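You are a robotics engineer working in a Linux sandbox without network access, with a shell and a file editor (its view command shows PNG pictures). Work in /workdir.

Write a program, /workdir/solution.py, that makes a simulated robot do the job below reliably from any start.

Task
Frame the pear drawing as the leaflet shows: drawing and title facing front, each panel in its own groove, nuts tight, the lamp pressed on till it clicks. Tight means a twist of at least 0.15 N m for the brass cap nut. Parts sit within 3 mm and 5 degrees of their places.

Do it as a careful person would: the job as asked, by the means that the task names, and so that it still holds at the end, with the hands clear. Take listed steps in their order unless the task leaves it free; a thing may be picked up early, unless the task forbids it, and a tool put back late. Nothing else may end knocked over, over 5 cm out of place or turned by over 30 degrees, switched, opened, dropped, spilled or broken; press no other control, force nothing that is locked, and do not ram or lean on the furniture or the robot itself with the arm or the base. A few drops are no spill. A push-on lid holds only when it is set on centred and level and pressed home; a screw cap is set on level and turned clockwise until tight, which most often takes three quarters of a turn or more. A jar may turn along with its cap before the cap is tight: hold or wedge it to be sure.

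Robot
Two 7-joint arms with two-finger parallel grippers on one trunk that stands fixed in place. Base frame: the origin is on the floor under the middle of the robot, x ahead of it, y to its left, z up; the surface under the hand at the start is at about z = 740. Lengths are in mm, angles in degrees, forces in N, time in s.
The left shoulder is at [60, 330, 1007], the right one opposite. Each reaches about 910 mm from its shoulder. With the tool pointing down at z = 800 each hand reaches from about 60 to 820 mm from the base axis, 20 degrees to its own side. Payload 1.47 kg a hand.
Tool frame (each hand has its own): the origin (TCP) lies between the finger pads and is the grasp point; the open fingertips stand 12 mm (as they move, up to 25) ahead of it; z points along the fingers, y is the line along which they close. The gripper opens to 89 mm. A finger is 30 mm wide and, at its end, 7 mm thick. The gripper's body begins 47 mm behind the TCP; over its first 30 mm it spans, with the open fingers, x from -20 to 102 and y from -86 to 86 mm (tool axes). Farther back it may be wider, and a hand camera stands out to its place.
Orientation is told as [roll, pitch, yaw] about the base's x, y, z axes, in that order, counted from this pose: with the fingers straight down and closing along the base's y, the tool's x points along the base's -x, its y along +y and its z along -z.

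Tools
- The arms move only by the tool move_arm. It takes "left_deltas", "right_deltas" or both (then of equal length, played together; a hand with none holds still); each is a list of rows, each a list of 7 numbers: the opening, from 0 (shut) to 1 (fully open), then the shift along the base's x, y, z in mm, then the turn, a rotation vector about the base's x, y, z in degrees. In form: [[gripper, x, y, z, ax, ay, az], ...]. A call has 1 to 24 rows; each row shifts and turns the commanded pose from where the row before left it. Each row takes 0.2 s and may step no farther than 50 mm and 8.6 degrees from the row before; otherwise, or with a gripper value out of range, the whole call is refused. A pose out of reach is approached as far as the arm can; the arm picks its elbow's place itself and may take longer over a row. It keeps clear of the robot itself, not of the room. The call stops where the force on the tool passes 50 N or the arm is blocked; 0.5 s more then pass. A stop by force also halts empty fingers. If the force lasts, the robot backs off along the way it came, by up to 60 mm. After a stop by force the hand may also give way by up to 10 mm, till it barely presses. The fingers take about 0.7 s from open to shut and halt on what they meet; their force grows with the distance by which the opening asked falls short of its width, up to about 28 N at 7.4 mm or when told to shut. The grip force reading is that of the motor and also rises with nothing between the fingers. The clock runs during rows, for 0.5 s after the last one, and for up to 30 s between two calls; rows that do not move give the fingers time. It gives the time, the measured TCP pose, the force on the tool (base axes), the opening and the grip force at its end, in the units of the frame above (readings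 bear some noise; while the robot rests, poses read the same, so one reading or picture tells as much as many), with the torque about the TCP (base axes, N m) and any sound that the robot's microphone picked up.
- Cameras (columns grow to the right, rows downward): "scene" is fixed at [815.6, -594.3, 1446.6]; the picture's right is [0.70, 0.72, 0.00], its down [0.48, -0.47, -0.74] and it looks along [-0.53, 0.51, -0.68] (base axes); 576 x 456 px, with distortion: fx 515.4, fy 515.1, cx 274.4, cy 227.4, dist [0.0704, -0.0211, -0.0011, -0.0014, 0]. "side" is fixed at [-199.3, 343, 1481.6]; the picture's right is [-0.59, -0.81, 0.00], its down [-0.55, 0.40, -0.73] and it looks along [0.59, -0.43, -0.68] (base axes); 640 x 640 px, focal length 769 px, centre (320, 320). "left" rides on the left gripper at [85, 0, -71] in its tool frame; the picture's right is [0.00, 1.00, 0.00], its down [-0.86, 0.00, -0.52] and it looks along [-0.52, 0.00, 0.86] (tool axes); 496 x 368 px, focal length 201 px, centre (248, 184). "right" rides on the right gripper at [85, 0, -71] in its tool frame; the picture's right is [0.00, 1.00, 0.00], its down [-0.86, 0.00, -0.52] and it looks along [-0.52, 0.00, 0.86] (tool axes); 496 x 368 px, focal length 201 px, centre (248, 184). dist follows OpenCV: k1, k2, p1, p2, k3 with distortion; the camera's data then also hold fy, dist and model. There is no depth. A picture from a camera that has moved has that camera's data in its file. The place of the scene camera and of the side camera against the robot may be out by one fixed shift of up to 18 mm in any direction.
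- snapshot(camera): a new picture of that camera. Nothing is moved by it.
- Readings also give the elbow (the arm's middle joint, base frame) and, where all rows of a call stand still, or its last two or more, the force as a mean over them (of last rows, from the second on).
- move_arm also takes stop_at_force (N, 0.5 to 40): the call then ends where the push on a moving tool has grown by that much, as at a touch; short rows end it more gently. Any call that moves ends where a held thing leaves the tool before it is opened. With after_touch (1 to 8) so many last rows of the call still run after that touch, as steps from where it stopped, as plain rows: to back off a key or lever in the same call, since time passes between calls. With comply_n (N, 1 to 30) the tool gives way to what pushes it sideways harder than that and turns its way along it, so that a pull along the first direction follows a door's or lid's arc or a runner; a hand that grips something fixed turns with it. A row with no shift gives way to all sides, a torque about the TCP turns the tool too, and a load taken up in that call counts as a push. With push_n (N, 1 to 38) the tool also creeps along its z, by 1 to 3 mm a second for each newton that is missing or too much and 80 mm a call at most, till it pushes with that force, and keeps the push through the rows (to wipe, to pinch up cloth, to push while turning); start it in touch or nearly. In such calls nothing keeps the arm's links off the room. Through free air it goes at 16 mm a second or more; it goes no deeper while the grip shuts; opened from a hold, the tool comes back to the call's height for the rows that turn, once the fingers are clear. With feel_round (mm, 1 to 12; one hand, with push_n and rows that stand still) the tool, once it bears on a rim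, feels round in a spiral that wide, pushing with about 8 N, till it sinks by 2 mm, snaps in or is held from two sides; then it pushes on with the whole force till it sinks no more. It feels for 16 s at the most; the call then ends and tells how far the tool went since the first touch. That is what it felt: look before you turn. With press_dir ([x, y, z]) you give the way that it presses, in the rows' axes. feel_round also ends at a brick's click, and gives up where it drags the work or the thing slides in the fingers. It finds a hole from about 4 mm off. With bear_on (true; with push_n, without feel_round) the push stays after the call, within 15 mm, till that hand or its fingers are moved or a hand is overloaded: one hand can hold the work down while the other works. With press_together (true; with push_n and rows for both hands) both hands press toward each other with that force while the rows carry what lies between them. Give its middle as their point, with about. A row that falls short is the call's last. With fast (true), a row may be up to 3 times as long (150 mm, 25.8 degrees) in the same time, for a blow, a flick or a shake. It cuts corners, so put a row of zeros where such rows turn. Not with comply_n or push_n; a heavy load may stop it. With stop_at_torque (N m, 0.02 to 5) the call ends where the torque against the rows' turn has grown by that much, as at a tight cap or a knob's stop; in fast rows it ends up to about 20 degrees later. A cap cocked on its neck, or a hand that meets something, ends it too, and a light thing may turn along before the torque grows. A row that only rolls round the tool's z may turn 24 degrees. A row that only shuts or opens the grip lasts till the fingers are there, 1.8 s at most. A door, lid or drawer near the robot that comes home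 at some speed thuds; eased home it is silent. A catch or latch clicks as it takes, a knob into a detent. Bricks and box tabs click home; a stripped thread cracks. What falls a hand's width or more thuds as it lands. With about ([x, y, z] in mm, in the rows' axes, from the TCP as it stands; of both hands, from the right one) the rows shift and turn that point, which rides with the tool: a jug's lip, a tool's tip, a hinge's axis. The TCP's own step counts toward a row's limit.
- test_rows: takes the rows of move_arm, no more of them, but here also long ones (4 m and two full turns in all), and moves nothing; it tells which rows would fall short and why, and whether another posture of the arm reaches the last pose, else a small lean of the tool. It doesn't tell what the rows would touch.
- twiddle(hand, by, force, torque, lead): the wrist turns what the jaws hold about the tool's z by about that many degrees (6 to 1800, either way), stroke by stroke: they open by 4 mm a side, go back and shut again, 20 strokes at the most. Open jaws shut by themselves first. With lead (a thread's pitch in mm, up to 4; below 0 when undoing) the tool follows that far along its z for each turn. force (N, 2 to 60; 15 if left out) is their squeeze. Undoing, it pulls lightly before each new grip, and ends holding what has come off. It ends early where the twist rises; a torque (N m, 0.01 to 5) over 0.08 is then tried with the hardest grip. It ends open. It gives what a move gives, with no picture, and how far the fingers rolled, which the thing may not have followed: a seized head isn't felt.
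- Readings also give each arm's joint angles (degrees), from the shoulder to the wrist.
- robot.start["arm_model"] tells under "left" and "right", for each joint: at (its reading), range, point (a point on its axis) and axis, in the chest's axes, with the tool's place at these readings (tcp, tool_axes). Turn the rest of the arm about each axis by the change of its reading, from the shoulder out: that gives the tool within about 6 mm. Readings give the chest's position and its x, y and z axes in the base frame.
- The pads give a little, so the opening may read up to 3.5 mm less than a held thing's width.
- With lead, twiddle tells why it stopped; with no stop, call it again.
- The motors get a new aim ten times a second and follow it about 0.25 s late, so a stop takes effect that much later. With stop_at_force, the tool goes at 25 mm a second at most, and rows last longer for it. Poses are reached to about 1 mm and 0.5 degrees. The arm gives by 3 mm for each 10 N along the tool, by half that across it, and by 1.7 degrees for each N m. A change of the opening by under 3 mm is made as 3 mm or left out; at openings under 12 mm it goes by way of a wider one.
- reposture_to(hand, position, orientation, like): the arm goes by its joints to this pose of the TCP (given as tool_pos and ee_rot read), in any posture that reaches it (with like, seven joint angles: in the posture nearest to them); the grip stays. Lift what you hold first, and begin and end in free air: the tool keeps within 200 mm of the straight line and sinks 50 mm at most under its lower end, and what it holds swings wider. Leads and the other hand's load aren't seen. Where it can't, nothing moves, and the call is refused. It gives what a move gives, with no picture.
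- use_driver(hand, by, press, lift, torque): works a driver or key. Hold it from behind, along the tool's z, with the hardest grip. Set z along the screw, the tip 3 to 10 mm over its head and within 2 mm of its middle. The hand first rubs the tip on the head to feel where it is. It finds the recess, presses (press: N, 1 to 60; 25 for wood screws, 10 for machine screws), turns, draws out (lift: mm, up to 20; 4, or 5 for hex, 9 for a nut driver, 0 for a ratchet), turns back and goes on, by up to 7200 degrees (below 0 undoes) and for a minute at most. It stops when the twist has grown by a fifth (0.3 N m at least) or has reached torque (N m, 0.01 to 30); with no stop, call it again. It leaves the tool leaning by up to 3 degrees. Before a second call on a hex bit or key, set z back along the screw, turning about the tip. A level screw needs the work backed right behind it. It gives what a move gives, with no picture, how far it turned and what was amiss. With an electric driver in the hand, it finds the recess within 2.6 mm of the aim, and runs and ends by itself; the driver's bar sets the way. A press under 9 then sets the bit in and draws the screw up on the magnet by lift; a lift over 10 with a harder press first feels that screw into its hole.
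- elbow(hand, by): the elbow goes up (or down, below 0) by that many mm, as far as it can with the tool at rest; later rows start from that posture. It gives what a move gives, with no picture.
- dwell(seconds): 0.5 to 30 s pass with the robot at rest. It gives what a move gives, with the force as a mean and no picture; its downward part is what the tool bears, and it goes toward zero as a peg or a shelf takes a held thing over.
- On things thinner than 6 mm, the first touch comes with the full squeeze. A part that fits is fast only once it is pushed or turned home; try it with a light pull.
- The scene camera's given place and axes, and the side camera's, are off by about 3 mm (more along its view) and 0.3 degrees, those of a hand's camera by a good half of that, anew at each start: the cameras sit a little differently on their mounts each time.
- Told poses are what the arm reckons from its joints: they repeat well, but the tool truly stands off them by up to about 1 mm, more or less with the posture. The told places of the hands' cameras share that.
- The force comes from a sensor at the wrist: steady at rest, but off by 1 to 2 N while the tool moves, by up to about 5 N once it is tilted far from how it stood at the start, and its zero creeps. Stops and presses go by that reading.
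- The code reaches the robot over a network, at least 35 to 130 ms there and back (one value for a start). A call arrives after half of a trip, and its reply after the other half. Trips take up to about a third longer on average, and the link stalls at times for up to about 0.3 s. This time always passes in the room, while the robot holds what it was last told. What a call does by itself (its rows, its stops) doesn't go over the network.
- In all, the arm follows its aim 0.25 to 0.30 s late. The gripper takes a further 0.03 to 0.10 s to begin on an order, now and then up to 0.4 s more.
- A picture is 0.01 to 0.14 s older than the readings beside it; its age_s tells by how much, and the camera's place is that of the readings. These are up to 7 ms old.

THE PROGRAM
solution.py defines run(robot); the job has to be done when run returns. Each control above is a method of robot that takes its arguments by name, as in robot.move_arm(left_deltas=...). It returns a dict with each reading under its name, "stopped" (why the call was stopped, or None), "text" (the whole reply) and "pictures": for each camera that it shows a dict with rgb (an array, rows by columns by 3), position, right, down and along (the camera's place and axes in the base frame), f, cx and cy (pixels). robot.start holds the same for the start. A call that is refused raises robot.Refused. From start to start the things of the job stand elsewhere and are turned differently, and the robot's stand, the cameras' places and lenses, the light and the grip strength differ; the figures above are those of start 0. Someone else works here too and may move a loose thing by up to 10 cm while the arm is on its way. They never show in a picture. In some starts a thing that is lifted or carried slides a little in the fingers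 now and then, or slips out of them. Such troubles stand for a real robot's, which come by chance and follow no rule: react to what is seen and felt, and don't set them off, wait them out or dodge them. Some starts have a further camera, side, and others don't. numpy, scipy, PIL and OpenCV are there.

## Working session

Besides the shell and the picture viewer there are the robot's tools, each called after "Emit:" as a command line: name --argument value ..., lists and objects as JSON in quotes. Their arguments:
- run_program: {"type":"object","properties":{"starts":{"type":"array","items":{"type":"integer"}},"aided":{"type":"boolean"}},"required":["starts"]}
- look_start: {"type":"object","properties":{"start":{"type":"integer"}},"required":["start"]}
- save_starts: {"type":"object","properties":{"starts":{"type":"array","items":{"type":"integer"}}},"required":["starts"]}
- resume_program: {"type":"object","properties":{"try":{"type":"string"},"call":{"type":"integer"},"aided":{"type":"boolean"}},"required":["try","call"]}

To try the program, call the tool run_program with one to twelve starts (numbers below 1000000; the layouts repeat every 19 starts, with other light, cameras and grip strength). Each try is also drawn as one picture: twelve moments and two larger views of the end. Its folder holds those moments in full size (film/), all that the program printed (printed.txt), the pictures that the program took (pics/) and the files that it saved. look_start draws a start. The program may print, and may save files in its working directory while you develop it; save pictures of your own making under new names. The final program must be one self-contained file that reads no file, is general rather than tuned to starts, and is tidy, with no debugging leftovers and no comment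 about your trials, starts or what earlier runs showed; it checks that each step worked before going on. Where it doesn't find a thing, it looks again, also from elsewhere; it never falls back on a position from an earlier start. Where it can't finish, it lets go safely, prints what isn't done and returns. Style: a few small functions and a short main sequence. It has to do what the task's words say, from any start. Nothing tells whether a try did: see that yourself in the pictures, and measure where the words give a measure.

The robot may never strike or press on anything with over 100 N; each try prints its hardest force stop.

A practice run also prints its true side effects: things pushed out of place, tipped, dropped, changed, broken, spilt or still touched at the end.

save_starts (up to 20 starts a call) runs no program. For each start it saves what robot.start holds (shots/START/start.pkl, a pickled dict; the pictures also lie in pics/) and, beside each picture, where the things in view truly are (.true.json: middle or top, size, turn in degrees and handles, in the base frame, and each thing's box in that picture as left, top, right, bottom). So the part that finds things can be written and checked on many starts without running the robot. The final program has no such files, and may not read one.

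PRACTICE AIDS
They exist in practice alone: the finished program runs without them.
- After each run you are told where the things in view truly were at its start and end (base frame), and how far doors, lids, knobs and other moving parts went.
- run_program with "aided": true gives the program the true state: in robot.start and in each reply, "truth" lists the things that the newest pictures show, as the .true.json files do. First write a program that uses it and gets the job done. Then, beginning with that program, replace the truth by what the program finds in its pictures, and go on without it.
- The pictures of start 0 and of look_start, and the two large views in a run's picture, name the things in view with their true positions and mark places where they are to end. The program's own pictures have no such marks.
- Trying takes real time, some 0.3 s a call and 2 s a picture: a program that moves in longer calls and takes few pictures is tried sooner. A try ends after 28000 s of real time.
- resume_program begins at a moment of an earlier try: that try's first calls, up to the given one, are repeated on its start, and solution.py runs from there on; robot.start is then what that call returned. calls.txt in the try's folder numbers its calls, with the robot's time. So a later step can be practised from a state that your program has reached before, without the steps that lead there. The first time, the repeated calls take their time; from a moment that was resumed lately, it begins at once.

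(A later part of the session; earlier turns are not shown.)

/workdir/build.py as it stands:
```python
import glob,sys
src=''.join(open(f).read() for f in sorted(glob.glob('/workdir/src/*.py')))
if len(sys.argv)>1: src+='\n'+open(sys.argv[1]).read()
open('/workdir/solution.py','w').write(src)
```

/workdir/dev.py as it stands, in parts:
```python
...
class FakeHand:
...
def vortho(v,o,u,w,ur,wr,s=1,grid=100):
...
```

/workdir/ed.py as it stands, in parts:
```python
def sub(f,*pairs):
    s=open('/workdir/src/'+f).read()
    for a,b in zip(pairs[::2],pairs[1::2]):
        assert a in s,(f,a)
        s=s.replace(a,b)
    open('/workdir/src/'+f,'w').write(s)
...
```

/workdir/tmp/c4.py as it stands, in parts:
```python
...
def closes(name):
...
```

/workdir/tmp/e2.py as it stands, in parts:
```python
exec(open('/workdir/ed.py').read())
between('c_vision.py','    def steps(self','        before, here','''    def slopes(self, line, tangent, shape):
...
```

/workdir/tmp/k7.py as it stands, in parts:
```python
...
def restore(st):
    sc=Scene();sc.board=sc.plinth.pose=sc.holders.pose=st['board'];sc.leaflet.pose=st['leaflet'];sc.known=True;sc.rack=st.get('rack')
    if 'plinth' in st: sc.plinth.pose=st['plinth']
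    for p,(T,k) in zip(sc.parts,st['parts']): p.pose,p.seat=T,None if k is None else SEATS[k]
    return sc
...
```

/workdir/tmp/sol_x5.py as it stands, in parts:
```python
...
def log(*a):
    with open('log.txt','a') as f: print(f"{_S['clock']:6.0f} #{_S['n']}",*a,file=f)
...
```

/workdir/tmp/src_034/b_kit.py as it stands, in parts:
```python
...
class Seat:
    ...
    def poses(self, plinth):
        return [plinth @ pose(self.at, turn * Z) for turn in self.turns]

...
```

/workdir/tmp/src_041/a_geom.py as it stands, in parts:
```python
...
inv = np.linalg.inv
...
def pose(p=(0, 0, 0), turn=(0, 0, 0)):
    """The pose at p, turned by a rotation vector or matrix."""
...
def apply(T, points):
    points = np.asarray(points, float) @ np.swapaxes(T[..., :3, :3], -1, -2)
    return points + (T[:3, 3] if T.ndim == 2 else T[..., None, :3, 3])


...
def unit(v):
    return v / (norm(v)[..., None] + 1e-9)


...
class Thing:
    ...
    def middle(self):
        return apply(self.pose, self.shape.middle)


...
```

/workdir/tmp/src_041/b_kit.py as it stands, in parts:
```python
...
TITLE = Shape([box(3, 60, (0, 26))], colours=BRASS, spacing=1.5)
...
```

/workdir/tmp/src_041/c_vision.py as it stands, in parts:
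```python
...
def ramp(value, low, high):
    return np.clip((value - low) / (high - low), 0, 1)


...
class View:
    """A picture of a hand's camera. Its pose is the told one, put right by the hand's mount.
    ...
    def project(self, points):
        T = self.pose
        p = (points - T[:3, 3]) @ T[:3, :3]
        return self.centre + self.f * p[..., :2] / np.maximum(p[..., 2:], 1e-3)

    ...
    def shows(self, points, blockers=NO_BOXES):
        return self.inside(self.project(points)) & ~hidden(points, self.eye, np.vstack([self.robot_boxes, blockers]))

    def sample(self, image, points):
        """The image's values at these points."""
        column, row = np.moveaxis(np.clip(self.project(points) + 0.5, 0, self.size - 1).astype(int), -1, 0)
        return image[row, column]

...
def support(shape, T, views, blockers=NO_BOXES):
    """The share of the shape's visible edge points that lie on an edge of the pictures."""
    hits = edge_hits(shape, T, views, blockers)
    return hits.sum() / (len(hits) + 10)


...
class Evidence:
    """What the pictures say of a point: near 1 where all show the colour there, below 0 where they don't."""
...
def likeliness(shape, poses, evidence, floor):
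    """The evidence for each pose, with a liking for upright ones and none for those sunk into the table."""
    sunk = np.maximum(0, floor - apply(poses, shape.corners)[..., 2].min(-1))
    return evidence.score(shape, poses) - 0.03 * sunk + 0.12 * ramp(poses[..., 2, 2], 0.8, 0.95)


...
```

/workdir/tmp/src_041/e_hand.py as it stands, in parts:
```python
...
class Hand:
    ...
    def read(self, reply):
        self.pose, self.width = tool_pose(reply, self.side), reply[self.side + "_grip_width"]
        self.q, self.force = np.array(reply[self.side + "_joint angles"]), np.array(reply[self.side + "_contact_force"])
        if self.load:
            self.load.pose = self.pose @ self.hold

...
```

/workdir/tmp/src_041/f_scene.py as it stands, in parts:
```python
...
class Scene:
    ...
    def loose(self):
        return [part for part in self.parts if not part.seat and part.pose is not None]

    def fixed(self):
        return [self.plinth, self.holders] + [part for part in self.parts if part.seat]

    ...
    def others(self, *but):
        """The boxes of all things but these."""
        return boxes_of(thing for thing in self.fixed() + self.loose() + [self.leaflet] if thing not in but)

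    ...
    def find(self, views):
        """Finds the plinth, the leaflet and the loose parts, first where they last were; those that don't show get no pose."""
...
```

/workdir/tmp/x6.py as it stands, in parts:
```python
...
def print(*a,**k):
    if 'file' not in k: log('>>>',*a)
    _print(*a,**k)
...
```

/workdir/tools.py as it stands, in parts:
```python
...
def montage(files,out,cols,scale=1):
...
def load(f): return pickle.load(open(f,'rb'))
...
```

```bash
cd /workdir; cat src/c_vision.py; cat tmp/c4.py
```

```text
# ---------------------------------------------------------------- fitting shapes to pictures

def ramp(value, low, high):
    return np.clip((value - low) / (high - low), 0, 1)


def tints(image):
    """How much each pixel looks like each of the colours; the gripper's body tells what is white."""
    logs = np.log(image + 8)
    logs = logs - logs[..., 1:2]
    red, _, blue = np.moveaxis(logs - np.median(logs[-12:-2, 180:320], (0, 1)), -1, 0)
    dark = np.log(178 / (image[..., 1] + 8))
    walnut = ramp(red + 0.6 * blue + 0.15 * dark, 0.06, 0.14) * ramp(red, 0.06, 0.14)
    brass = ramp(-blue - 1.2 * np.maximum(0, red - 0.1), 0.36, 0.5) * ramp(red, -0.2, -0.1)
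    glint = 0.7 * ramp(image[..., :2].min(-1), 235, 248)
    paper = ramp(np.hypot(red, blue), 0.16, 0.1) * ramp(dark, 0.5, 0.3)
    brown = ramp(red, 0.12, 0.18) * ramp(blue, -0.15, -0.25)
    return np.dstack([walnut, np.maximum(brass, glint), paper, ramp(blue, 0.04, 0.1), brown, ramp(red, -0.15, -0.3)]).astype(np.float32)


def slopes(image, line, tangent, reach=1):
    """How steeply the colour changes along lines of pixels; each is the mean of those that lie within reach beside it."""
    colour = np.mean([cv2.remap(image, (line + 1.2 * k * tangent).astype(np.float32), None, cv2.INTER_LINEAR,
                                borderMode=cv2.BORDER_REPLICATE) for k in range(-reach, reach + 1)], 0)
    return norm(colour[:, 2:] - colour[:, :-2]) / np.sqrt(colour[:, 1:-1].mean(2) / 100 + 0.1)


class View:
    """A picture of a hand's camera. Its pose is the told one, put right by the hand's mount.

    Its backdrop is an earlier picture from the same place: the edges in that one are not a panel's."""

    def __init__(self, picture, hand, robot_boxes):
        axes = np.c_[picture["right"], picture["down"], picture["along"]]
        self.told = pose(picture["position"], Rotation.from_matrix(axes).as_matrix())
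        self.hand, self.robot_boxes, self.backdrop = hand, robot_boxes, hand.backdrop
        self.f, self.centre = picture["f"], np.array([picture["cx"], picture["cy"]]) - 0.5
        self.image = cv2.GaussianBlur(picture["rgb"].astype(np.float32), (0, 0), 0.6)
        self.tints = tints(self.image)
        self.hue = 100 + 300 * np.log((self.image[..., :1] + 20) / (self.image[..., 1:2] + 20)) * np.float32([1, -1, 0])
        self.size = np.array(self.image.shape[1::-1])

    @property
    def pose(self):
        return self.told @ self.hand.mount

    @property
    def eye(self):
        return self.pose[:3, 3]

    def project(self, points):
        T = self.pose
        p = (points - T[:3, 3]) @ T[:3, :3]
        return self.centre + self.f * p[..., :2] / np.maximum(p[..., 2:], 1e-3)

    def inside(self, pixels):
        return ((pixels > 3) & (pixels < self.size - 4)).all(-1)

    def shows(self, points, blockers=NO_BOXES):
        return self.inside(self.project(points)) & ~hidden(points, self.eye, np.vstack([self.robot_boxes, blockers]))

    def sample(self, image, points):
        """The image's values at these points."""
        column, row = np.moveaxis(np.clip(self.project(points) + 0.5, 0, self.size - 1).astype(int), -1, 0)
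        return image[row, column]

    def depth(self, boxes):
        """For each pixel, how far ahead the nearest box lies (inf where there is none)."""
        pixels = np.stack(np.meshgrid(np.arange(0.5, self.size[0], 2), np.arange(0.5, self.size[1], 2)), -1).reshape(-1, 2)
        ahead = apply(self.pose, np.c_[(pixels - self.centre) / self.f * 100, np.full(len(pixels), 100)])
        coarse = 100 * first_hit(self.eye, ahead, boxes).reshape(self.size[::-1] // 2)
        return coarse.repeat(2, 0).repeat(2, 1)

    def edges(self, shape, T, blockers=NO_BOXES):
        """The shape's edge points that show here (base frame), their pixels, and the edges' normals.

        Edges that run close inside the silhouette are left out: the picture can't tell them from it."""
        points, along = shape.outline(apply(inv(T), self.eye))
        points, along = apply(T, points), along @ T[:3, :3].T
        ok = self.shows(points, blockers)
        points, along = points[ok], along[ok]
        rays = points - self.eye
        aside = unit(np.cross(rays, along)) * norm(rays)[:, None] / self.f
        beside = points + np.reshape([0.2, -0.2, 2.2, -2.2], (4, 1, 1)) * aside
        covered = first_hit(self.eye, beside.reshape(-1, 3), T @ shape.blocks).reshape(2, 2, -1) < np.inf
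        ok = covered[1].all(0) | ~covered[0].all(0)
        pixels = self.project(points[ok])
        tangent = unit(self.project(points[ok] + along[ok]) - pixels)
        return points[ok], pixels, tangent[:, ::-1] * (1, -1)

    def slopes(self, line, tangent, shape):
        """The slopes that may be this shape's; a clear thing mostly changes the hue of what is behind it."""
        if not self.backdrop or shape not in (PANEL, PANE):
            return slopes(self.hue if shape.clear else self.image, line, tangent)
        colour, hue = [np.maximum(0, slopes(now, line, tangent, 3) - 1.1 * slopes(then, line, tangent, 3))
                       for now, then in ((self.image, self.backdrop.image), (self.hue, self.backdrop.hue))]
        return 2.5 * np.sqrt(colour * hue) if shape.clear else colour

    def steps(self, pixels, normals, reach, shape):
        """How far along each normal the picture's nearest edge lies, and a weight for its contrast."""
        if not len(pixels):
            return np.zeros(0), np.zeros(0)
        at = np.arange(-reach - 1.5, reach + 1.6, 0.5)
        slope = self.slopes(pixels[:, None] + at[:, None] * normals[:, None], normals[:, None, ::-1] * (1, -1), shape)
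        before, here, after, at = slope[:, :-2], slope[:, 1:-1], slope[:, 2:], at[2:-2]
        peak = (here >= before) & (here >= after)
        best = np.arange(len(here)), np.argmax(peak * np.sqrt(here) * np.exp(-(at / reach) ** 2), 1)
        a, b, c = before[best], here[best], after[best]
        offset = at[best[1]] + np.clip(0.25 * (a - c) / np.minimum(a - 2 * b + c, -1e-6), -0.5, 0.5)
        return offset, peak[best] * np.clip((b - 3) / 10, 0, 1)

    def pull(self, points, normals):
        """How the pixels move along the normals as the points move (per mm, base axes)."""
        R = self.pose[:3, :3]
        p = (points - self.eye) @ R
        return self.f / p[:, 2:] * np.c_[normals, -(normals * p[:, :2]).sum(1) / p[:, 2]] @ R.T


def twist_rows(points, pull, frame):
    """The pulls per mm of shift and per degree of turn, in the axes of frame and about its origin."""
    R = frame[:3, :3]
    return np.c_[pull @ R, np.radians(np.cross(points - frame[:3, 3], pull) @ R)]


def robust_step(rows, offsets, weights, reach, sigma, so_far):
    """The least-squares step that closes the offsets, outliers faded, with a prior of sigma on the total."""
    step, stiffness = np.zeros(rows.shape[1]), np.asarray(sigma, float) ** -2.0
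    for spread in (0.8, 0.5, 0.35, 0.25, 0.25):
        w = weights / (1 + ((offsets - rows @ step) / (spread * reach)) ** 2) ** 2 / (0.6 * reach) ** 2
        step = np.linalg.solve(rows.T @ (rows * w[:, None]) + np.diag(stiffness),
                               rows.T @ (w * offsets) - stiffness * so_far)
    return step


def fit(jobs, views, blockers=NO_BOXES, reaches=(5, 3, 2, 1.5, 1.5), slack=0.1, mounts=False):
    """The poses at which the shapes' edges lie on those of the pictures.

    A job is (shape, pose, sigma, frame): sigma tells how far the shape may shift and turn in that frame.
    Each camera may stand off by slack; with mounts, how the cameras sit on the hands is found as well."""
    hands = list(dict.fromkeys(view.hand for view in views)) if mounts else []
    sigma = np.concatenate([job[2] for job in jobs] + [[1.5] * 3 + [0.2] * 3] * len(hands) + [[slack] * 3] * len(views))
    total, poses = np.zeros(len(sigma)), [job[1] for job in jobs]
    for reach in reaches:
        for k, hand in enumerate(hands, len(jobs)):
            hand.mount = pose(*total[6 * k:6 * k + 6].reshape(2, 3))
        found = []
        for (j, (shape, _, _, frame)), (k, view) in itertools.product(enumerate(jobs), enumerate(views)):
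            own = slice(len(sigma) - 3 * k - 3, len(sigma) - 3 * k)
            others = [T @ job[0].boxes for i, (job, T) in enumerate(zip(jobs, poses)) if i != j]
            before = grown(np.vstack([blockers] + others), -0.3)
            points, pixels, normals = view.edges(shape, pose(total[own]) @ poses[j], before)
            pull, rows = view.pull(points, normals), np.zeros((len(points), len(sigma)))
            rows[:, 6 * j:6 * j + 6], rows[:, own] = twist_rows(points, pull, frame), pull
            if mounts:
                mount = 6 * (len(jobs) + hands.index(view.hand))
                rows[:, mount:mount + 6] = -twist_rows(points, pull, view.pose)
            found.append((rows, *view.steps(pixels, normals, reach, shape)))
        total += robust_step(*map(np.concatenate, zip(*found)), reach, sigma, total)
        poses = [frame @ pose(*total[6 * j:6 * j + 6].reshape(2, 3)) @ inv(frame) @ T
                 for j, (_, T, _, frame) in enumerate(jobs)]
    return poses


def fit_one(shape, T, sigma, views, blockers=NO_BOXES, reaches=(5, 3, 2, 1.5)):
    """As fit, for one shape that may shift and turn in the base's axes."""
    return fit([(shape, T, sigma, pose(apply(T, shape.middle)))], views, blockers, reaches)[0]


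def edge_hits(shape, T, views, blockers):
    """For each of the shape's visible edge points, how well it lies on an edge of the pictures (0 to 1)."""
    steps = [view.steps(*view.edges(shape, T, blockers)[1:], 1.5, shape) for view in views]
    return np.concatenate([weight * np.exp(-(offset / 0.9) ** 2) for offset, weight in steps])


def support(shape, T, views, blockers=NO_BOXES):
    """The share of the shape's visible edge points that lie on an edge of the pictures."""
    hits = edge_hits(shape, T, views, blockers)
    return hits.sum() / (len(hits) + 10)


def shifted(shape, T, views, blockers):
    """Whether the pictures rather show the shape somewhere else along its length."""
    along = np.eye(3)[shape.size.argmax()]
    here, *there = [(edge_hits(shape, T @ pose(by * along), views, blockers) - 0.15).sum()
                    for by in (0, *range(-100, -9, 2), *range(10, 101, 2))]
    return shape is not NUT and max(there) > 1.2 * max(0, here) + 6


# ---------------------------------------------------------------- finding shapes by their colours

CUBE_TURNS = np.array([pose(turn=R) for R in Rotation.create_group("O").as_matrix()])


class Evidence:
    """What the pictures say of a point: near 1 where all show the colour there, below 0 where they don't."""

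    def __init__(self, views, known):
        self.views = views
        self.depths = [view.depth(view.robot_boxes) for view in views]
        self.maps = []
        sheets = boxes_of(thing for thing in known if thing.shape is LEAFLET)
        for view in views:
            glint = view.tints[..., PAPER] * (view.depth(sheets) == np.inf)
            doubt = np.maximum(glint, ramp(view.image[..., 1], 70, 45))[..., None]
            votes = (view.tints - 1.5 * (1 - view.tints) * (1 - doubt))[..., :4].copy()
            self.maps.append(cv2.GaussianBlur(cv2.dilate(cv2.medianBlur(votes, 3), None), (0, 0), 1))
        for thing in known:
            self.explain(thing)

    def explain(self, thing):
        """From now on the thing hides what is behind it, and its own colour counts for little."""
        for view, depth, votes in zip(self.views, self.depths, self.maps):
            for b, colour in zip(grown(thing.boxes, 2), thing.shape.colours):
                own = view.depth([b])
                np.minimum(depth, own + 3, out=depth)
                np.minimum(votes[..., colour], 0.1, out=votes[..., colour], where=own < np.inf)

    def __call__(self, points, colours):
        total, count = np.zeros(points.shape[:-1]), 0.7
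        for view, depth, votes in zip(self.views, self.depths, self.maps):
            T = view.pose.astype(np.float32)
            p = (points.astype(np.float32) - T[:3, 3]) @ T[:3, :3]
            scale = view.f / np.maximum(p[..., 2], 1)
            column, row = [np.clip(p[..., k] * scale + view.centre[k] + 0.5, 0, view.size[k] - 1).astype(int) for k in (0, 1)]
            shows = (column % (view.size[0] - 1) > 0) & (row % (view.size[1] - 1) > 0) & (p[..., 2] < depth[row, column])
            total, count = total + shows * votes[row, column, colours], count + shows
        return total / np.maximum(count, 3.5)

    def score(self, shape, poses):
        """How well the shape's colours show within it, and not beyond."""
        votes = self(apply(poses, np.vstack([shape.spots, shape.beyond])), np.r_[shape.spot_colours, [shape.colours[0]] * len(shape.beyond)])
        return votes[..., :len(shape.spots)].mean(-1) - 0.3 * np.maximum(votes[..., len(shape.spots):], -0.5).mean(-1)


def grooviness(T, views, blockers):
    """Up to 1 where a post's +y face shows grooves, below 0 where it shows none, 0 where it isn't seen."""
    across = np.arange(-15, 15, 1.25)
    marks = apply(T, [[(x, 11.5, z) for x in across] for z in range(25, 170, 10)])
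    wave = np.exp(2j * np.pi * across / (GROOVES[0] - GROOVES[1])) * np.cos(np.pi * across / 30) ** 2 / 6
    total, weight = 0, 0.3
    for view in views:
        rays, shows = view.eye - marks[:, 12], view.shows(marks[:, 0], blockers) & view.shows(marks[:, -1], blockers)
        share = ramp(unit(rays) @ T[:3, 1] * view.f / norm(rays), 0.35, 0.6) * shows / len(marks)
        shade = np.log(8 + cv2.remap(view.image[..., 0], view.project(marks).astype(np.float32), None, cv2.INTER_LINEAR))
        total, weight = total + abs(share @ shade @ wave) - 0.03 * share.sum(), weight + share.sum()
    return min(1, 30 * total / weight)


def hollowness(T, views, blockers):
    """Above 0 where a nut's underside shows its dark hole, below 0 where it shows none, 0 where it isn't seen."""
    marks, total = apply(T, np.vstack([(0, 0, 0), circle(0, 0, 0, 5)])), 0
    for view in views:
        share = ramp(unit(marks[0] - view.eye) @ T[:3, 2], 0.2, 0.6) * view.shows(marks[:1], blockers)[0]
        shade = np.log(8 + view.sample(view.image[..., 1], marks))
        total += share * (min(1, np.percentile(shade[1:], 25) - shade[0]) - 0.3)
    return total


def climb(score, poses, shift, turn, random):
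    """The poses, made better by ever smaller random steps; the worse ones of each place are dropped on the way."""
    scores = score(poses)
    for size in np.geomspace(1, 0.15, 28):
        order = np.argsort(-scores)
        cells = (poses[order, :3, 3] // 50) @ (1, 100, 10000)
        crowd = np.tril(cells[:, None] == cells, -1).sum(1)
        keep = order[np.argsort(0.04 * crowd - scores[order])[:int(40 + 400 * size ** 3)]]
        poses, scores = poses[keep], scores[keep]
        steps = random.normal(size=((2 if size > 0.5 else 8) * len(keep), 6))
        steps *= size * (random.random(steps.shape) < 0.4)
        moves = np.tile(np.eye(4), (len(steps), 1, 1))
        moves[:, :3, 3], moves[:, :3, :3] = shift * steps[:, :3], Rotation.from_rotvec(turn * steps[:, 3:], degrees=True).as_matrix()
        tries = poses @ moves.reshape(-1, *poses.shape)
        tries, tried = np.vstack([poses[None], tries]), np.vstack([scores, score(tries)])
        best = tried.argmax(0), np.arange(len(poses))
        poses, scores = tries[best], tried[best]
    return poses[np.argsort(-scores)]


def distinct(poses, apart, most):
    """The first few of the poses that lie apart from each other."""
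    kept = []
    for T in poses:
        if len(kept) < most and all(norm(T[:3, 3] - K[:3, 3]) > apart for K in kept):
            kept.append(T)
    return np.array(kept)


def likeliness(shape, poses, evidence, floor):
    """The evidence for each pose, with a liking for upright ones and none for those sunk into the table."""
    sunk = np.maximum(0, floor - apply(poses, shape.corners)[..., 2].min(-1))
    return evidence.score(shape, poses) - 0.03 * sunk + 0.12 * ramp(poses[..., 2, 2], 0.8, 0.95)


def best_fit(shape, poses, evidence, floor, blockers, reaches):
    """The best of the fits that begin at these poses, and its merit: about 1 for a true one."""
    found = []
    for T in poses:
        T = fit_one(shape, T, [4] * 3 + [1e-3 if shape is NUT else 6] * 3, evidence.views, blockers, reaches)
        found.append((0.5 * likeliness(shape, T, evidence, floor) + support(shape, T, evidence.views, blockers), T))
    return max(found, key=lambda option: option[0])


def rolled(shape, T, rolls=(0, -24, -12, 12, 24), flips=(0,)):
    """The pose rolled about the shape's length and turned end for end; a nut is left as it is."""
    lengthwise, middle = np.eye(3)[shape.size.argmax()], pose(shape.middle)
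    turns = [pose(turn=flip * np.roll(lengthwise, 1)) @ pose(turn=roll * lengthwise) for roll in rolls for flip in flips]
    return [T] if shape is NUT else T @ middle @ turns @ inv(middle)


def hunt(shape, evidence, points, floor, blockers):
    """The shape's best pose among the points of its colour, after its merit."""
    random, lengthwise = np.random.default_rng(0), np.eye(3)[shape.size.argmax()]
    votes = evidence(points, shape.colours[0]) * ~within(points, blockers)
    points, weights = points[votes > 0.3], votes[votes > 0.3] ** 2
    if len(points) < 2:
        return 0, None
    first, second = points[random.choice(len(points), (2, 40000), p=weights / weights.sum())]
    near = np.abs(norm(second - first) / shape.size.max() - 0.6) < 0.35
    seeds, back = np.array([pose(p) for p in first[:300]]), pose(-shape.middle)
    if shape is not NUT and near.any():
        turns = CUBE_TURNS[np.abs(CUBE_TURNS[:, 2, :3] @ lengthwise) > 0.5]
        seeds = np.array([aimed((a + b) / 2, b - a, Z + 0.01) for a, b in zip(first[near][:1000], second[near])])
        seeds = (seeds[:, None] @ turns[random.integers(8, size=(len(seeds), 3))]).reshape(-1, 4, 4)
    rough = climb(lambda poses: likeliness(shape, poses @ back, evidence, floor), seeds,
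                  shape.size.max() / 14 + 2, 18 * (shape is not NUT), random)
    merit, T = best_fit(shape, distinct(rough, 12, 7) @ back, evidence, floor, blockers, (5, 3, 1.5))
    for _ in range(2):
        guesses = rolled(shape, T, ALL_ROUND, (0, 180))
        before, (merit, T) = merit, best_fit(shape, guesses, evidence, floor, blockers, (4, 2, 1.5))
        if merit > max(1, before - 0.02) and merit < before + 0.1:
            break
    merit, T = best_fit(shape, rolled(shape, T), evidence, floor, blockers, (3, 2, 1.5))
    return merit * ~within(apply(T, [shape.middle]), blockers)[0], T
exec(open('/workdir/dev.py').read())
def closes(name):
    for f in sorted(glob.glob('/workdir/runs/0*/close*.pk')):
        m=load(f)
        if name in m['truth']['name']:
            st=m['state'];sc=Scene();sc.board=sc.holders.pose=st['board'];sc.plinth.pose=st['plinth'];sc.leaflet.pose=st['leaflet'];sc.known=True;sc.rack=st['rack']
            for p,(T,k) in zip(sc.parts,st['parts']): p.pose=T
            hs={k:FakeHand(k) for k in('left','right')}
            for k in hs: hs[k].mount=st['mounts'][k];hs[k].scene=sc
            yield f,m['truth'],[View(p,hs[k],rb) for p,k,rb in m['views']],sc,[v[0]['rgb'] for v in m['views']],hs
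if __name__=='__main__' and len(sys.argv)>2:
    ims=[];h=int(sys.argv[2])
    for f,t,V,sc,raw,hs in closes(sys.argv[1]):
        for v,r in zip(V,raw):
            c=v.project(np.array(t['centre'])).astype(int);im=cv2.resize(r[c[1]-h:c[1]+h,c[0]-h:c[0]+h,::-1],(160,160),interpolation=cv2.INTER_CUBIC)
            cv2.putText(im,f"{t['tilt']} {t['yaw']:.0f}",(2,12),0,.45,(255,255,255));ims.append(im)
        ims+=[ims[-1]*0]*(3-len(V))
    montage(ims,'/workdir/tmp/m1.png',6)
```

```bash
cd /workdir; python tmp/c4.py title 45; cat tmp/mkres.py; ls runs/041_start72/*.pk | grep -v '/m[0-9]' | tr '\n' ' '; sed -n '486,492p' runs/041_start72/calls.txt; sed -n '448,452p' runs/041_start71/calls.txt
```

```text
"""python tmp/mkres.py RUN STATE_N [extra.py] -> solution.py that restores the scene (for resume_program)"""
import sys,os
open('/workdir/tmp/x6.py','w').write(open('/workdir/tmp/logged.py').read()+f'''
_st6=pickle.load(open('/workdir/runs/{sys.argv[1]}/state{sys.argv[2]}.pk','rb'))
_si6=Scene.__init__;_hi6=Hand.__init__
def _i6(sc):
    _si6(sc);st=_st6;sc.board=sc.holders.pose=st['board'];sc.plinth.pose=st['plinth'];sc.leaflet.pose=st['leaflet'];sc.known=True;sc.rack=st['rack']
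    for p,(T,k) in zip(sc.parts,st['parts']): p.pose,p.seat=T,None if k is None else SEATS[k]
def _h6(h,r,side,sc): _hi6(h,r,side,sc);h.mount=_st6['mounts'][side];h.opening=h.width
Scene.__init__=_i6;Hand.__init__=_h6
'''.replace("pickle.load(open('/workdir/runs/%s/state%s.pk','rb'))"%tuple(sys.argv[1:3]),"pickle.loads(%r)"%open('/workdir/runs/%s/state%s.pk'%tuple(sys.argv[1:3]),'rb').read())+(open(sys.argv[3]).read() if len(sys.argv)>3 else ''))
os.system('python /workdir/build.py /workdir/tmp/x6.py')
runs/041_start72/resurvey10.pk runs/041_start72/resurvey2.pk runs/041_start72/resurvey3.pk runs/041_start72/resurvey4.pk runs/041_start72/resurvey5.pk runs/041_start72/resurvey6.pk runs/041_start72/resurvey7.pk runs/041_start72/resurvey8.pk runs/041_start72/resurvey9.pk runs/041_start72/state109.pk runs/041_start72/state142.pk runs/041_start72/state174.pk runs/041_start72/state204.pk runs/041_start72/state22.pk runs/041_start72/state235.pk runs/041_start72/state267.pk runs/041_start72/state297.pk runs/041_start72/state339.pk runs/041_start72/state381.pk runs/041_start72/state415.pk runs/041_start72/state447.pk runs/041_start72/state476.pk runs/041_start72/state48.pk runs/041_start72/state509.pk runs/041_start72/state527.pk runs/041_start72/state544.pk runs/041_start72/state560.pk runs/041_start72/state579.pk runs/041_start72/state595.pk runs/041_start72/state611.pk runs/041_start72/state628.pk runs/041_start72/state645.pk runs/041_start72/state78.pk runs/041_start72/survey.pk 486 1256.1 s move_arm
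487 1256.9 s move_arm
488 1258.7 s move_arm
489 1264.4 s move_arm
490 1265.6 s move_arm
491 1271.8 s move_arm
492 1274.4 s move_arm
448 1201.3 s move_arm
449 1202.1 s move_arm
450 1206.2 s move_arm
451 1209.2 s move_arm
452 1209.3 s snapshot
```

View /workdir/tmp/m1.png

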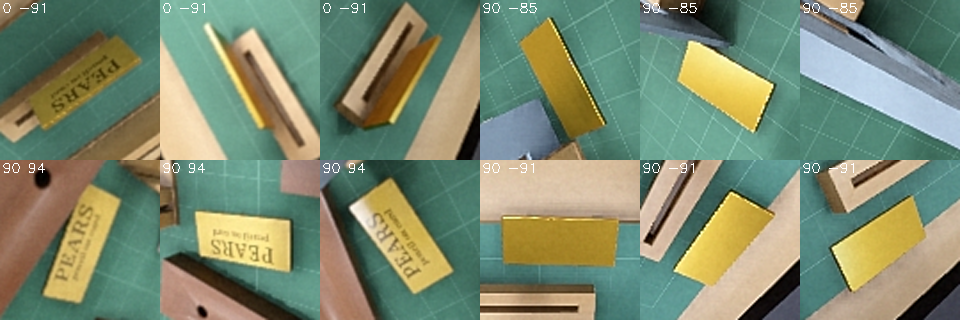

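```bash
cd /workdir; cat tmp/k7.py; cat tmp/c3.py; cat dev.py | head -60; cat tmp/q8.py | head -30
```

```text
exec(open('/workdir/dev.py').read())
import re,os
def restore(st):
    sc=Scene();sc.board=sc.plinth.pose=sc.holders.pose=st['board'];sc.leaflet.pose=st['leaflet'];sc.known=True;sc.rack=st.get('rack')
    if 'plinth' in st: sc.plinth.pose=st['plinth']
    for p,(T,k) in zip(sc.parts,st['parts']): p.pose,p.seat=T,None if k is None else SEATS[k]
    return sc
for a in sys.argv[1:]:
    s,k,*sh=a.split(':');run=glob.glob(f'/workdir/runs/*_start{s}')[-1] if '_' not in s else '/workdir/runs/'+s
    L=[l for l in open(run+'/log.txt') if ' survey ' in l];n=int(L[int(k)-1].split()[1][1:])
    st=load(run+'/state%d.pk'%max(m for m in [int(re.search(r'state(\d+)',f).group(1)) for f in glob.glob(run+'/state*.pk')] if m<n))
    sc=restore(st);hs={h:FakeHand(h) for h in('left','right')}
    for h in hs: hs[h].mount=st['mounts'][h]
    vs=[View(p,hs[h],rb) for p,h,rb in load(run+f'/resurvey{k}.pk')];old=[p.pose for p in sc.parts];P=sc.plinth.pose
    if sh:
        M=P@pose((float(sh[0]),float(sh[1]),0),float(sh[2])*Z)@inv(P)
        for t in [sc.plinth]+sc.fixed()[2:]: t.pose=M@t.pose
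    t=time.time();sc.find(vs)
    print(a,round(time.time()-t),'s plinth',np.r_[gap(P,sc.plinth.pose)].round(1)[[0,1,5]],[(p.name,None if p.pose is None else 'new' if o is None else round(norm(gap(o,p.pose)[0]),1)) for p,o in zip(sc.parts,old) if not p.seat and p.name not in PANELS],flush=True)
exec(open('/workdir/dev.py').read())
ims=[]
for r in sys.argv[1:]:
    vs=load(f'/workdir/runs/{r}/resurvey2.pk')
    ims+=[vs[k][0]['rgb'][...,::-1].copy() for k in (0,1,6)]
montage(ims,'/workdir/tmp/m1.png',3)
import sys,glob,pickle,time
sys.path.insert(0,'/workdir')
for _f in sorted(glob.glob('/workdir/src/*.py')): exec(compile(open(_f).read(),_f,'exec'))
from tools import load,montage,truth,lastrun
np.set_printoptions(precision=2,suppress=True,linewidth=200)
def tool(p,yaw=0,pitch=0,roll=0): return pose(p,Rotation.from_euler('xyz',[roll,pitch,yaw],degrees=True).as_matrix()@np.diag([-1.,1,-1]))
class FakeHand:
    def __init__(s,side='right'): s.mount=pose();s.side=side;s.backdrop=None
def survey_views(s):
    f=sorted(glob.glob(f'/workdir/runs/*_start{s}/survey.pk'))[-1]
    hs={k:FakeHand(k) for k in('left','right')}
    return [View(p,hs[k],rb) for p,k,rb in load(f)]
COLS=[(255,255,0),(255,0,255),(0,255,255),(0,0,255),(255,100,0),(255,255,255),(0,255,0),(0,128,255)]
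def overlay(v,items,s=2,blockers=NO_BOXES,crop=None):
    im=cv2.resize(np.clip(v.image[...,::-1],0,255).astype(np.uint8),None,fx=s,fy=s,interpolation=cv2.INTER_CUBIC)
    for k,t in enumerate(items):
        sh,T=(t.shape,t.pose) if isinstance(t,Thing) else t
        if T is None: continue
        for x,y in (v.edges(sh,T,blockers)[1]+.5)*s-.5: cv2.circle(im,(int(x+.5),int(y+.5)),0 if s<3 else 1,COLS[k%8],-1)
    return im if crop is None else im[int(crop[1]*s):int(crop[3]*s),int(crop[0]*s):int(crop[2]*s)]
def vortho(v,o,u,w,ur,wr,s=1,grid=100):
    a=np.arange(ur[0],ur[1],1/s);b=np.arange(wr[0],wr[1],1/s)
    P=np.array(o)+a[None,:,None]*np.array(u)+b[:,None,None]*np.array(w)
    q=v.project(P).astype(np.float32)
    im=np.clip(cv2.remap(v.image[...,::-1].copy(),q[...,0],q[...,1],cv2.INTER_CUBIC),0,255).astype(np.uint8)
    for t in np.arange(np.ceil(ur[0]/grid)*grid,ur[1],grid):
        x=int((t-ur[0])*s); cv2.putText(im,str(int(t)),(x-8,12),0,.35,(255,255,0))
        for k in np.arange(np.ceil(wr[0]/grid)*grid,wr[1],grid): cv2.circle(im,(x,int((k-wr[0])*s)),1,(255,255,0),-1)
    for t in np.arange(np.ceil(wr[0]/grid)*grid,wr[1],grid): cv2.putText(im,str(int(t)),(2,int((t-wr[0])*s)+4),0,.35,(255,255,0))
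    return im
def pr(T): return None if T is None else np.r_[T[:3,3],gap(pose(),T)[1]].round(1).tolist()
def plinth_at(s): return np.array([t['centre'][:2] for t in truth(s%19) if 'plinth' in t['name']][0]+[746])
def start_of(s): return load(f'/workdir/shots/{s%19}/start.pkl')
def calib(s):
    vs=survey_views(s);return vs,calibrate(find_board(vs[:2]),vs)
ALL=[0,1,2,3,4,5,6,7,8,9,10,11,12,14,15,16,17,18]
def pfit(build,p,views,sigma=None,blockers=NO_BOXES,reaches=(4,3,2,1.5,1.5)):
    """build(p)->lines (n,2,3) in base frame, and boxes that hide"""
    p=np.array(p,float);p0=p.copy();sigma=np.ones(len(p))*5 if sigma is None else np.array(sigma,float)
    for reach in reaches:
        L,Bx=build(p);L=np.array(L);n=np.maximum(1,norm(L[:,1]-L[:,0])//2).astype(int)
        k=np.repeat(np.arange(len(L)),n);sh=np.concatenate([(np.arange(m)+1)/(m+1) for m in n])[:,None]
        pts=lambda q:(lambda M:M[k,0]*(1-sh)+M[k,1]*sh)(np.array(build(q)[0]))
        P=pts(p);J=np.stack([(pts(p+.01*e)-P)/.01 for e in np.eye(len(p))],-1);al=unit(L[k,1]-L[k,0]);F=[]
        for v in views:
            ok=v.shows(P,np.vstack([blockers,grown(np.array(Bx).reshape(-1,4,4),-.15)]))
            px=v.project(P[ok]);nm=unit(v.project(P[ok]+al[ok])-px)[:,::-1]*(1,-1)
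            F.append((np.einsum('ni,nij->nj',v.pull(P[ok],nm),J[ok]),*v.steps(px,nm,reach,POST)))
        p+=robust_step(*map(np.concatenate,zip(*F)),reach,sigma,p-p0)
    return p
def boxes_lines(bs): return [e for b in bs for e in box_edges(b)]
def scene_of(s,fresh=False):
    import os
    f=f'/workdir/tmp/scene{s}.pk';sc=Scene()
    if fresh or not os.path.exists(f):
        vs=survey_views(s);sc.board=find_board(vs[:2]);sc.find(vs)
        pickle.dump((sc.board,sc.leaflet.pose,[p.pose for p in sc.parts]),open(f,'wb'))
    B,sc.leaflet.pose,P=load(f);sc.board=sc.plinth.pose=sc.holders.pose=B;sc.known=True
    for p,T in zip(sc.parts,P): p.pose=T
    return sc
import sys;A=sys.argv[1:];sys.argv=['x']
exec(open('/workdir/tmp/k7.py').read())
def setup(run,n):
    st=load(f'/workdir/runs/{run}/state{n}.pk');sc=restore(st)
    class R: start=load(f"/workdir/shots/{int(run.split('start')[1])%19}/start.pkl")
    hands=[Hand(R,k,sc) for k in('left','right')];hands[0].other,hands[1].other=hands[::-1]
    return sc,hands
if A:
    sc,hands=setup(*A[:2]);n=[p for p in sc.loose() if p.name=='nut'][0]
    w,tools,_=grasps(NUT,(0,0,1))[0]
    print(n.middle,sc.plinth.pose[:3,3],in_the_way(sc,n,n.pose,45))
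    c=end_cost(n.pose@tools,w,45,hands[0].obstacles(n));print(np.unique(angle((n.pose@tools)[np.isfinite(c),:3,2],-Z).round(),return_counts=True))
    r=hand_room(raised(n.pose@tools,4),w,[0,41],hands[0].obstacles(n));print(np.sort(r)[::-1][:20].round(1))
    print(n.pose.round(2));T=raised(n.pose@tools,4)
    for k in np.argsort(-r)[:4]: print(T[k,:3,2].round(2),T[k,:3,1].round(2),[(t.name,x) for t in sc.fixed()+sc.loose()+[sc.leaflet] if t is not n and (x:=hand_room(T[k:k+1],w,[0,41],t.boxes)[0].round(1).item())<3])
    k=np.flatnonzero(np.isfinite(c));S=n.pose@tools[k]
    for h in hands: print(h.side,h.postures(np.stack([S@pose(-APPROACH*Z),S,raised(S,45)],1),NO_BOXES,h.obstacles(n))[1].round())
    t=time.time();p=rest_plan(hands,n);print(p and (p.cost,p.goal[:3,2:].T.round(1).tolist(),angle((n.pose@p.tool)[:3,2],-Z)),time.time()-t)
```

```bash
cd /workdir; cat > tmp/t1.py <<'E'
exec(open('/workdir/dev.py').read())
ims=[]
for run,pts in (('041_start71',[(385,164,747),(647,-204,773)]),('041_start72',[(292,101,747)])):
  hs={h:FakeHand(h) for h in('left','right')}
  vs=[View(p,hs[h],rb) for p,h,rb in load(f'/workdir/runs/{run}/resurvey2.pk')]
  for P in pts:
    for v in vs:
        c=v.project(np.array(P,float));im=cv2.getRectSubPix(v.image.astype(np.uint8)[...,::-1].copy(),(80,80),(float(np.clip(c[0],0,495)),float(np.clip(c[1],0,367))))
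        ims.append(cv2.resize(im,(140,140),interpolation=cv2.INTER_CUBIC))
montage(ims,'/workdir/tmp/m1.png',8)
E
python tmp/t1.py
```

```text
(no output)
```

View /workdir/tmp/m1.png

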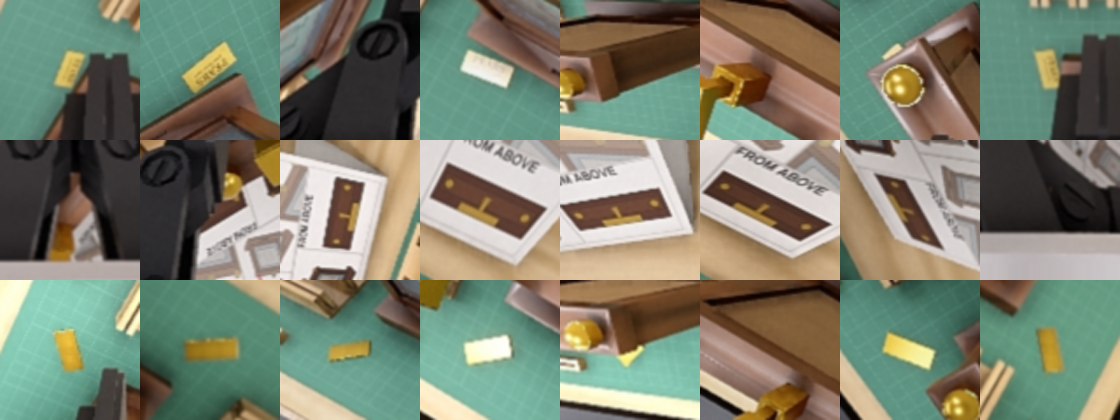

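```bash
cd /workdir; cat > tmp/t2.py <<'E'
import sys;A=sys.argv[1:];sys.argv=['x']
exec(open('/workdir/tmp/k7.py').read())
def case(run,k):
    L=[l for l in open(f'/workdir/runs/{run}/log.txt') if ' survey ' in l];n=int(L[1].split()[1][1:]) if run!='028_start21' else int(L[k-1].split()[1][1:])
    st=load(f'/workdir/runs/{run}/state%d.pk'%max(m for m in [int(re.search(r'state(\d+)',f).group(1)) for f in glob.glob(f'/workdir/runs/{run}/state*.pk')] if m<n))
    sc=restore(st);hs={h:FakeHand(h) for h in('left','right')}
    for h in hs: hs[h].mount=st['mounts'][h]
    return sc,[View(p,hs[h],rb) for p,h,rb in load(f'/workdir/runs/{run}/resurvey{k}.pk')]
if A:
  _bf=best_fit
  def best_fit(shape,poses,ev,floor,bl,re_):
    if re_==(5,3,1.5):
        print('  ',[(apply(T,shape.middle).round().astype(int).tolist(),round(float(likeliness(shape,T,ev,floor)),2),round(float(_bf(shape,[T],ev,floor,bl,re_)[0]),2)) for T in poses[:4]])
    return _bf(shape,poses,ev,floor,bl,re_)
  _h=hunt
  def hunt(*a):
    r=_h(*a);print('   hunt',round(r[0],2));return r
  for run in A:
    for f in sorted(glob.glob(f'/workdir/runs/{run}/resurvey*.pk'))[:4]:
        k=int(re.search(r'resurvey(\d+)',f).group(1));sc,vs=case(run,k);t=sc.parts[8];t.pose=None;sc.find(vs)
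        print(run,k,None if t.pose is None else (t.middle.round(),t.pose[2,:3].round(2)))
E
python tmp/t2.py 041_start71 041_start72 028_start21
```

```text
   [([378, 149, 766], 0.69, 0.58), ([384, 162, 750], 0.66, 1.19), ([401, 144, 751], 0.35, 0.57)]
   hunt 1.19
041_start71 10 (array([384., 165., 748.]), array([ 1., -0., -0.]))
   [([379, 163, 753], 0.7, 0.87), ([397, 140, 754], 0.37, 0.57), ([640, -189, 765], 0.33, 0.75), ([648, -206, 771], 0.23, 0.95)]
   hunt 0.97
041_start71 2 (array([ 647., -204.,  773.]), array([-0.98, -0.  , -0.18]))
   [([380, 162, 753], 0.71, 0.71), ([394, 149, 753], 0.51, 0.64), ([405, 154, 746], 0.38, 0.81)]
   hunt 0.82
041_start71 3 (array([403., 150., 748.]), array([ 1., -0., -0.]))
   [([381, 165, 754], 0.85, 0.93), ([395, 148, 753], 0.5, 0.64)]
   hunt 1.3
041_start71 4 (array([385., 163., 748.]), array([ 1., -0.,  0.]))
   [([294, 103, 753], 0.93, 0.81), ([298, 99, 766], 0.52, 0.52)]
   hunt 1.31
041_start72 10 (array([292., 101., 747.]), array([ 1.,  0., -0.]))
   [([292, 102, 749], 0.82, 1.17)]
   hunt 1.17
041_start72 2 (array([292., 101., 747.]), array([ 1.,  0., -0.]))
   [([290, 101, 753], 0.82, 0.8), ([301, 99, 764], 0.35, 0.53)]
   hunt 1.17
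041_start72 3 (array([292., 101., 747.]), array([-1.,  0., -0.]))
   [([291, 102, 749], 0.83, 1.15)]
   hunt 1.15
041_start72 4 (array([290., 102., 747.]), array([-1., -0., -0.]))
   [([437, -57, 747], 0.87, 1.24), ([442, -49, 753], 0.66, 0.62), ([452, -46, 745], 0.42, 0.76)]
   hunt 1.24
028_start21 10 (array([436., -58., 747.]), array([-1., -0.,  0.]))
   [([344, 81, 758], 0.86, 1.2), ([337, 94, 848], 0.24, 0.39), ([698, -157, 776], 0.23, 0.43), ([718, -144, 786], 0.22, 0.32)]
   hunt 1.2
   [([347, 21, 755], 0.27, 0.57), ([352, 9, 755], 0.26, 0.6), ([339, 9, 755], 0.25, 0.6), ([348, -7, 758], -0.07, 0.27)]
   hunt 0.0
028_start21 2 None
   [([437, -60, 747], 0.93, 1.14), ([442, -45, 754], 0.67, 0.56), ([451, -67, 754], 0.47, 0.48)]
   hunt 1.17
028_start21 3 (array([437., -60., 747.]), array([ 1., -0.,  0.]))
   [([434, -61, 753], 0.66, 0.69), ([445, -49, 754], 0.51, 0.51), ([453, -44, 744], 0.36, 0.72)]
   hunt 0.72
028_start21 4 None
```

```bash
cd /workdir; cat > tmp/t3.py <<'E'
import sys;sys.argv=['x']
exec(open('/workdir/tmp/c4.py').read())
ims=[]
for f,t,V,sc,raw,hs in closes('title'):
    p=sc.parts[8];p.pose=None;c=np.array(t['centre']);B=sc.others(p)
    middle=c+(9,-7,4);around = middle + np.mgrid[-60:61:4, -60:61:4, -8:9:4].reshape(3, -1).T
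    t0=time.time();m,T=hunt(TITLE,Evidence(V,sc.fixed()+sc.loose()),around,746,B)
    print(f[14:],round(m,2),round(support(TITLE,T,V,B),2),(apply(T,TITLE.middle)-c).round(1),T[2,:3],round(time.time()-t0))
    for v in V:
        s=np.sign(apply(inv(T),v.eye)[0]);ims.append(vortho(v,apply(T,(1.5*s,0,0)),s*T[:3,1],-T[:3,2],(-34,34),(-30,4),4))
montage(ims,'/workdir/tmp/m1.png',3)
E
python tmp/t3.py
```

```text
034_start0/close156.pk 1.16 0.7 [-0.   0.8  0.3] [0. 0. 1.] 2
034_start17/close161.pk 1.18 0.87 [-0.8  0.2  0.8] [1.   0.01 0.01] 3
034_start5/close162.pk 1.0 0.75 [ 1.  -0.1  0.7] [-1.    0.02 -0.01] 2
034_start9/close157.pk 1.22 0.79 [-0.5 -1.1 -0.2] [-0.99 -0.02 -0.11] 2
```

View /workdir/tmp/m1.png

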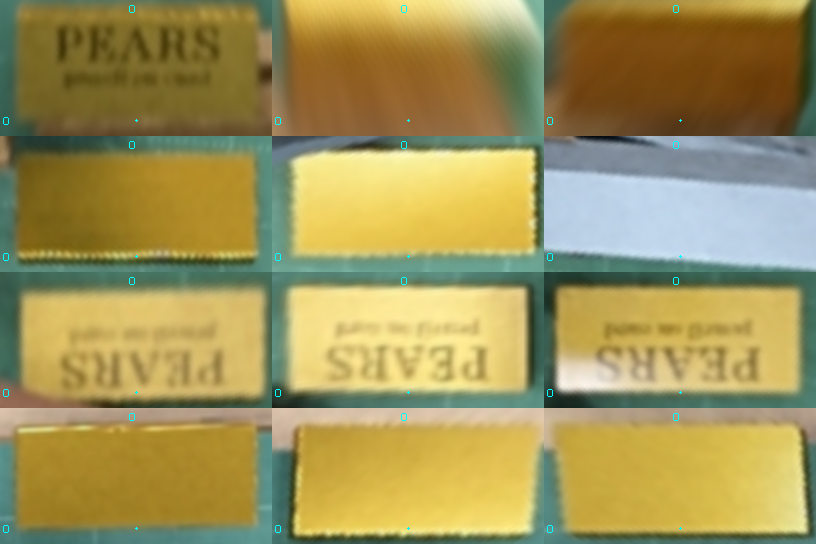

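```bash
cd /workdir; cat ed.py; cat > tmp/e1.py <<'E'
exec(open('/workdir/ed.py').read())
sub('c_vision.py','''def climb(score''','''def lettering(T, views, blockers):
    """Above 0 where the title's front shows its large letters along the top, below 0 where it shows none, 0 where it isn't seen."""
    marks, total = apply(T, [[(-1.5, y, z) for y in range(-20, 21, 2)] for z in (19.5, 20.5, 21.5)]), 0
    for view in views:
        share = ramp(unit(marks[1, 10] - view.eye) @ T[:3, 0], 0.25, 0.6) * view.shows(marks[1], blockers).all()
        shade = np.log(8 + view.sample(view.image[..., 1], marks))
        total += share * (min(1, 12 * np.median(np.abs(np.diff(shade, 2)))) - 0.5)
    return total


def climb(score''')
E
python tmp/e1.py; cat >> tmp/t3.py <<'E'
E
sed -i 's/^    for v in V:$/    for F in rolled(TITLE,T,(0,180),(0,180)): print("    ",[round(float(lettering(F,[v],B)),2) for v in V],[round(float(np.median(np.abs(np.diff(np.log(8+v.sample(v.image[...,1],apply(F,[[(-1.5,y,z) for y in range(-20,21,2)] for z in (19.5,20.5,21.5)]))),2)))),3) for v in V])\n    for v in V:/' tmp/t3.py; python tmp/t3.py
```

```text
def sub(f,*pairs):
    s=open('/workdir/src/'+f).read()
    for a,b in zip(pairs[::2],pairs[1::2]):
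        assert a in s,(f,a)
        s=s.replace(a,b)
    open('/workdir/src/'+f,'w').write(s)
def between(f,a,b,new):
    s=open('/workdir/src/'+f).read();i=s.index(a);j=s.index(b,i+1) if b else len(s)
    open('/workdir/src/'+f,'w').write(s[:i]+new+s[j:])
034_start0/close156.pk 1.16 0.7 [-0.   0.8  0.3] [0. 0. 1.] 2
     [0.0, 0.0, -0.05] [0.07, 0.039, 0.02]
     [0.5, 0.0, 0.0] [0.35, 0.027, 0.125]
     [-0.22, 0.0, 0.0] [0.024, 0.126, 0.018]
     [0.0, 0.0, -0.04] [0.069, 0.025, 0.019]
034_start17/close161.pk 1.18 0.87 [-0.8  0.2  0.8] [1.   0.01 0.01] 2
     [0.0, 0.0, 0.0] [0.01, 0.006, 0.025]
     [-0.37, -0.43, 0.0] [0.011, 0.006, 0.027]
     [-0.32, -0.43, 0.0] [0.015, 0.006, 0.007]
     [0.0, 0.0, 0.0] [0.019, 0.005, 0.007]
034_start5/close162.pk 1.0 0.75 [ 1.  -0.1  0.7] [-1.    0.02 -0.01] 3
     [-0.35, -0.43, 0.0] [0.012, 0.006, 0.011]
     [0.0, 0.0, 0.0] [0.018, 0.005, 0.01]
     [0.0, 0.0, 0.0] [0.165, 0.182, 0.153]
     [0.5, 0.5, 0.0] [0.127, 0.195, 0.264]
034_start9/close157.pk 1.22 0.79 [-0.5 -1.1 -0.2] [-0.99 -0.02 -0.11] 2
     [-0.3, -0.35, -0.4] [0.017, 0.012, 0.009]
     [0.0, 0.0, 0.0] [0.016, 0.01, 0.007]
     [0.0, 0.0, 0.0] [0.01, 0.011, 0.014]
     [-0.35, -0.4, -0.39] [0.012, 0.008, 0.009]
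```

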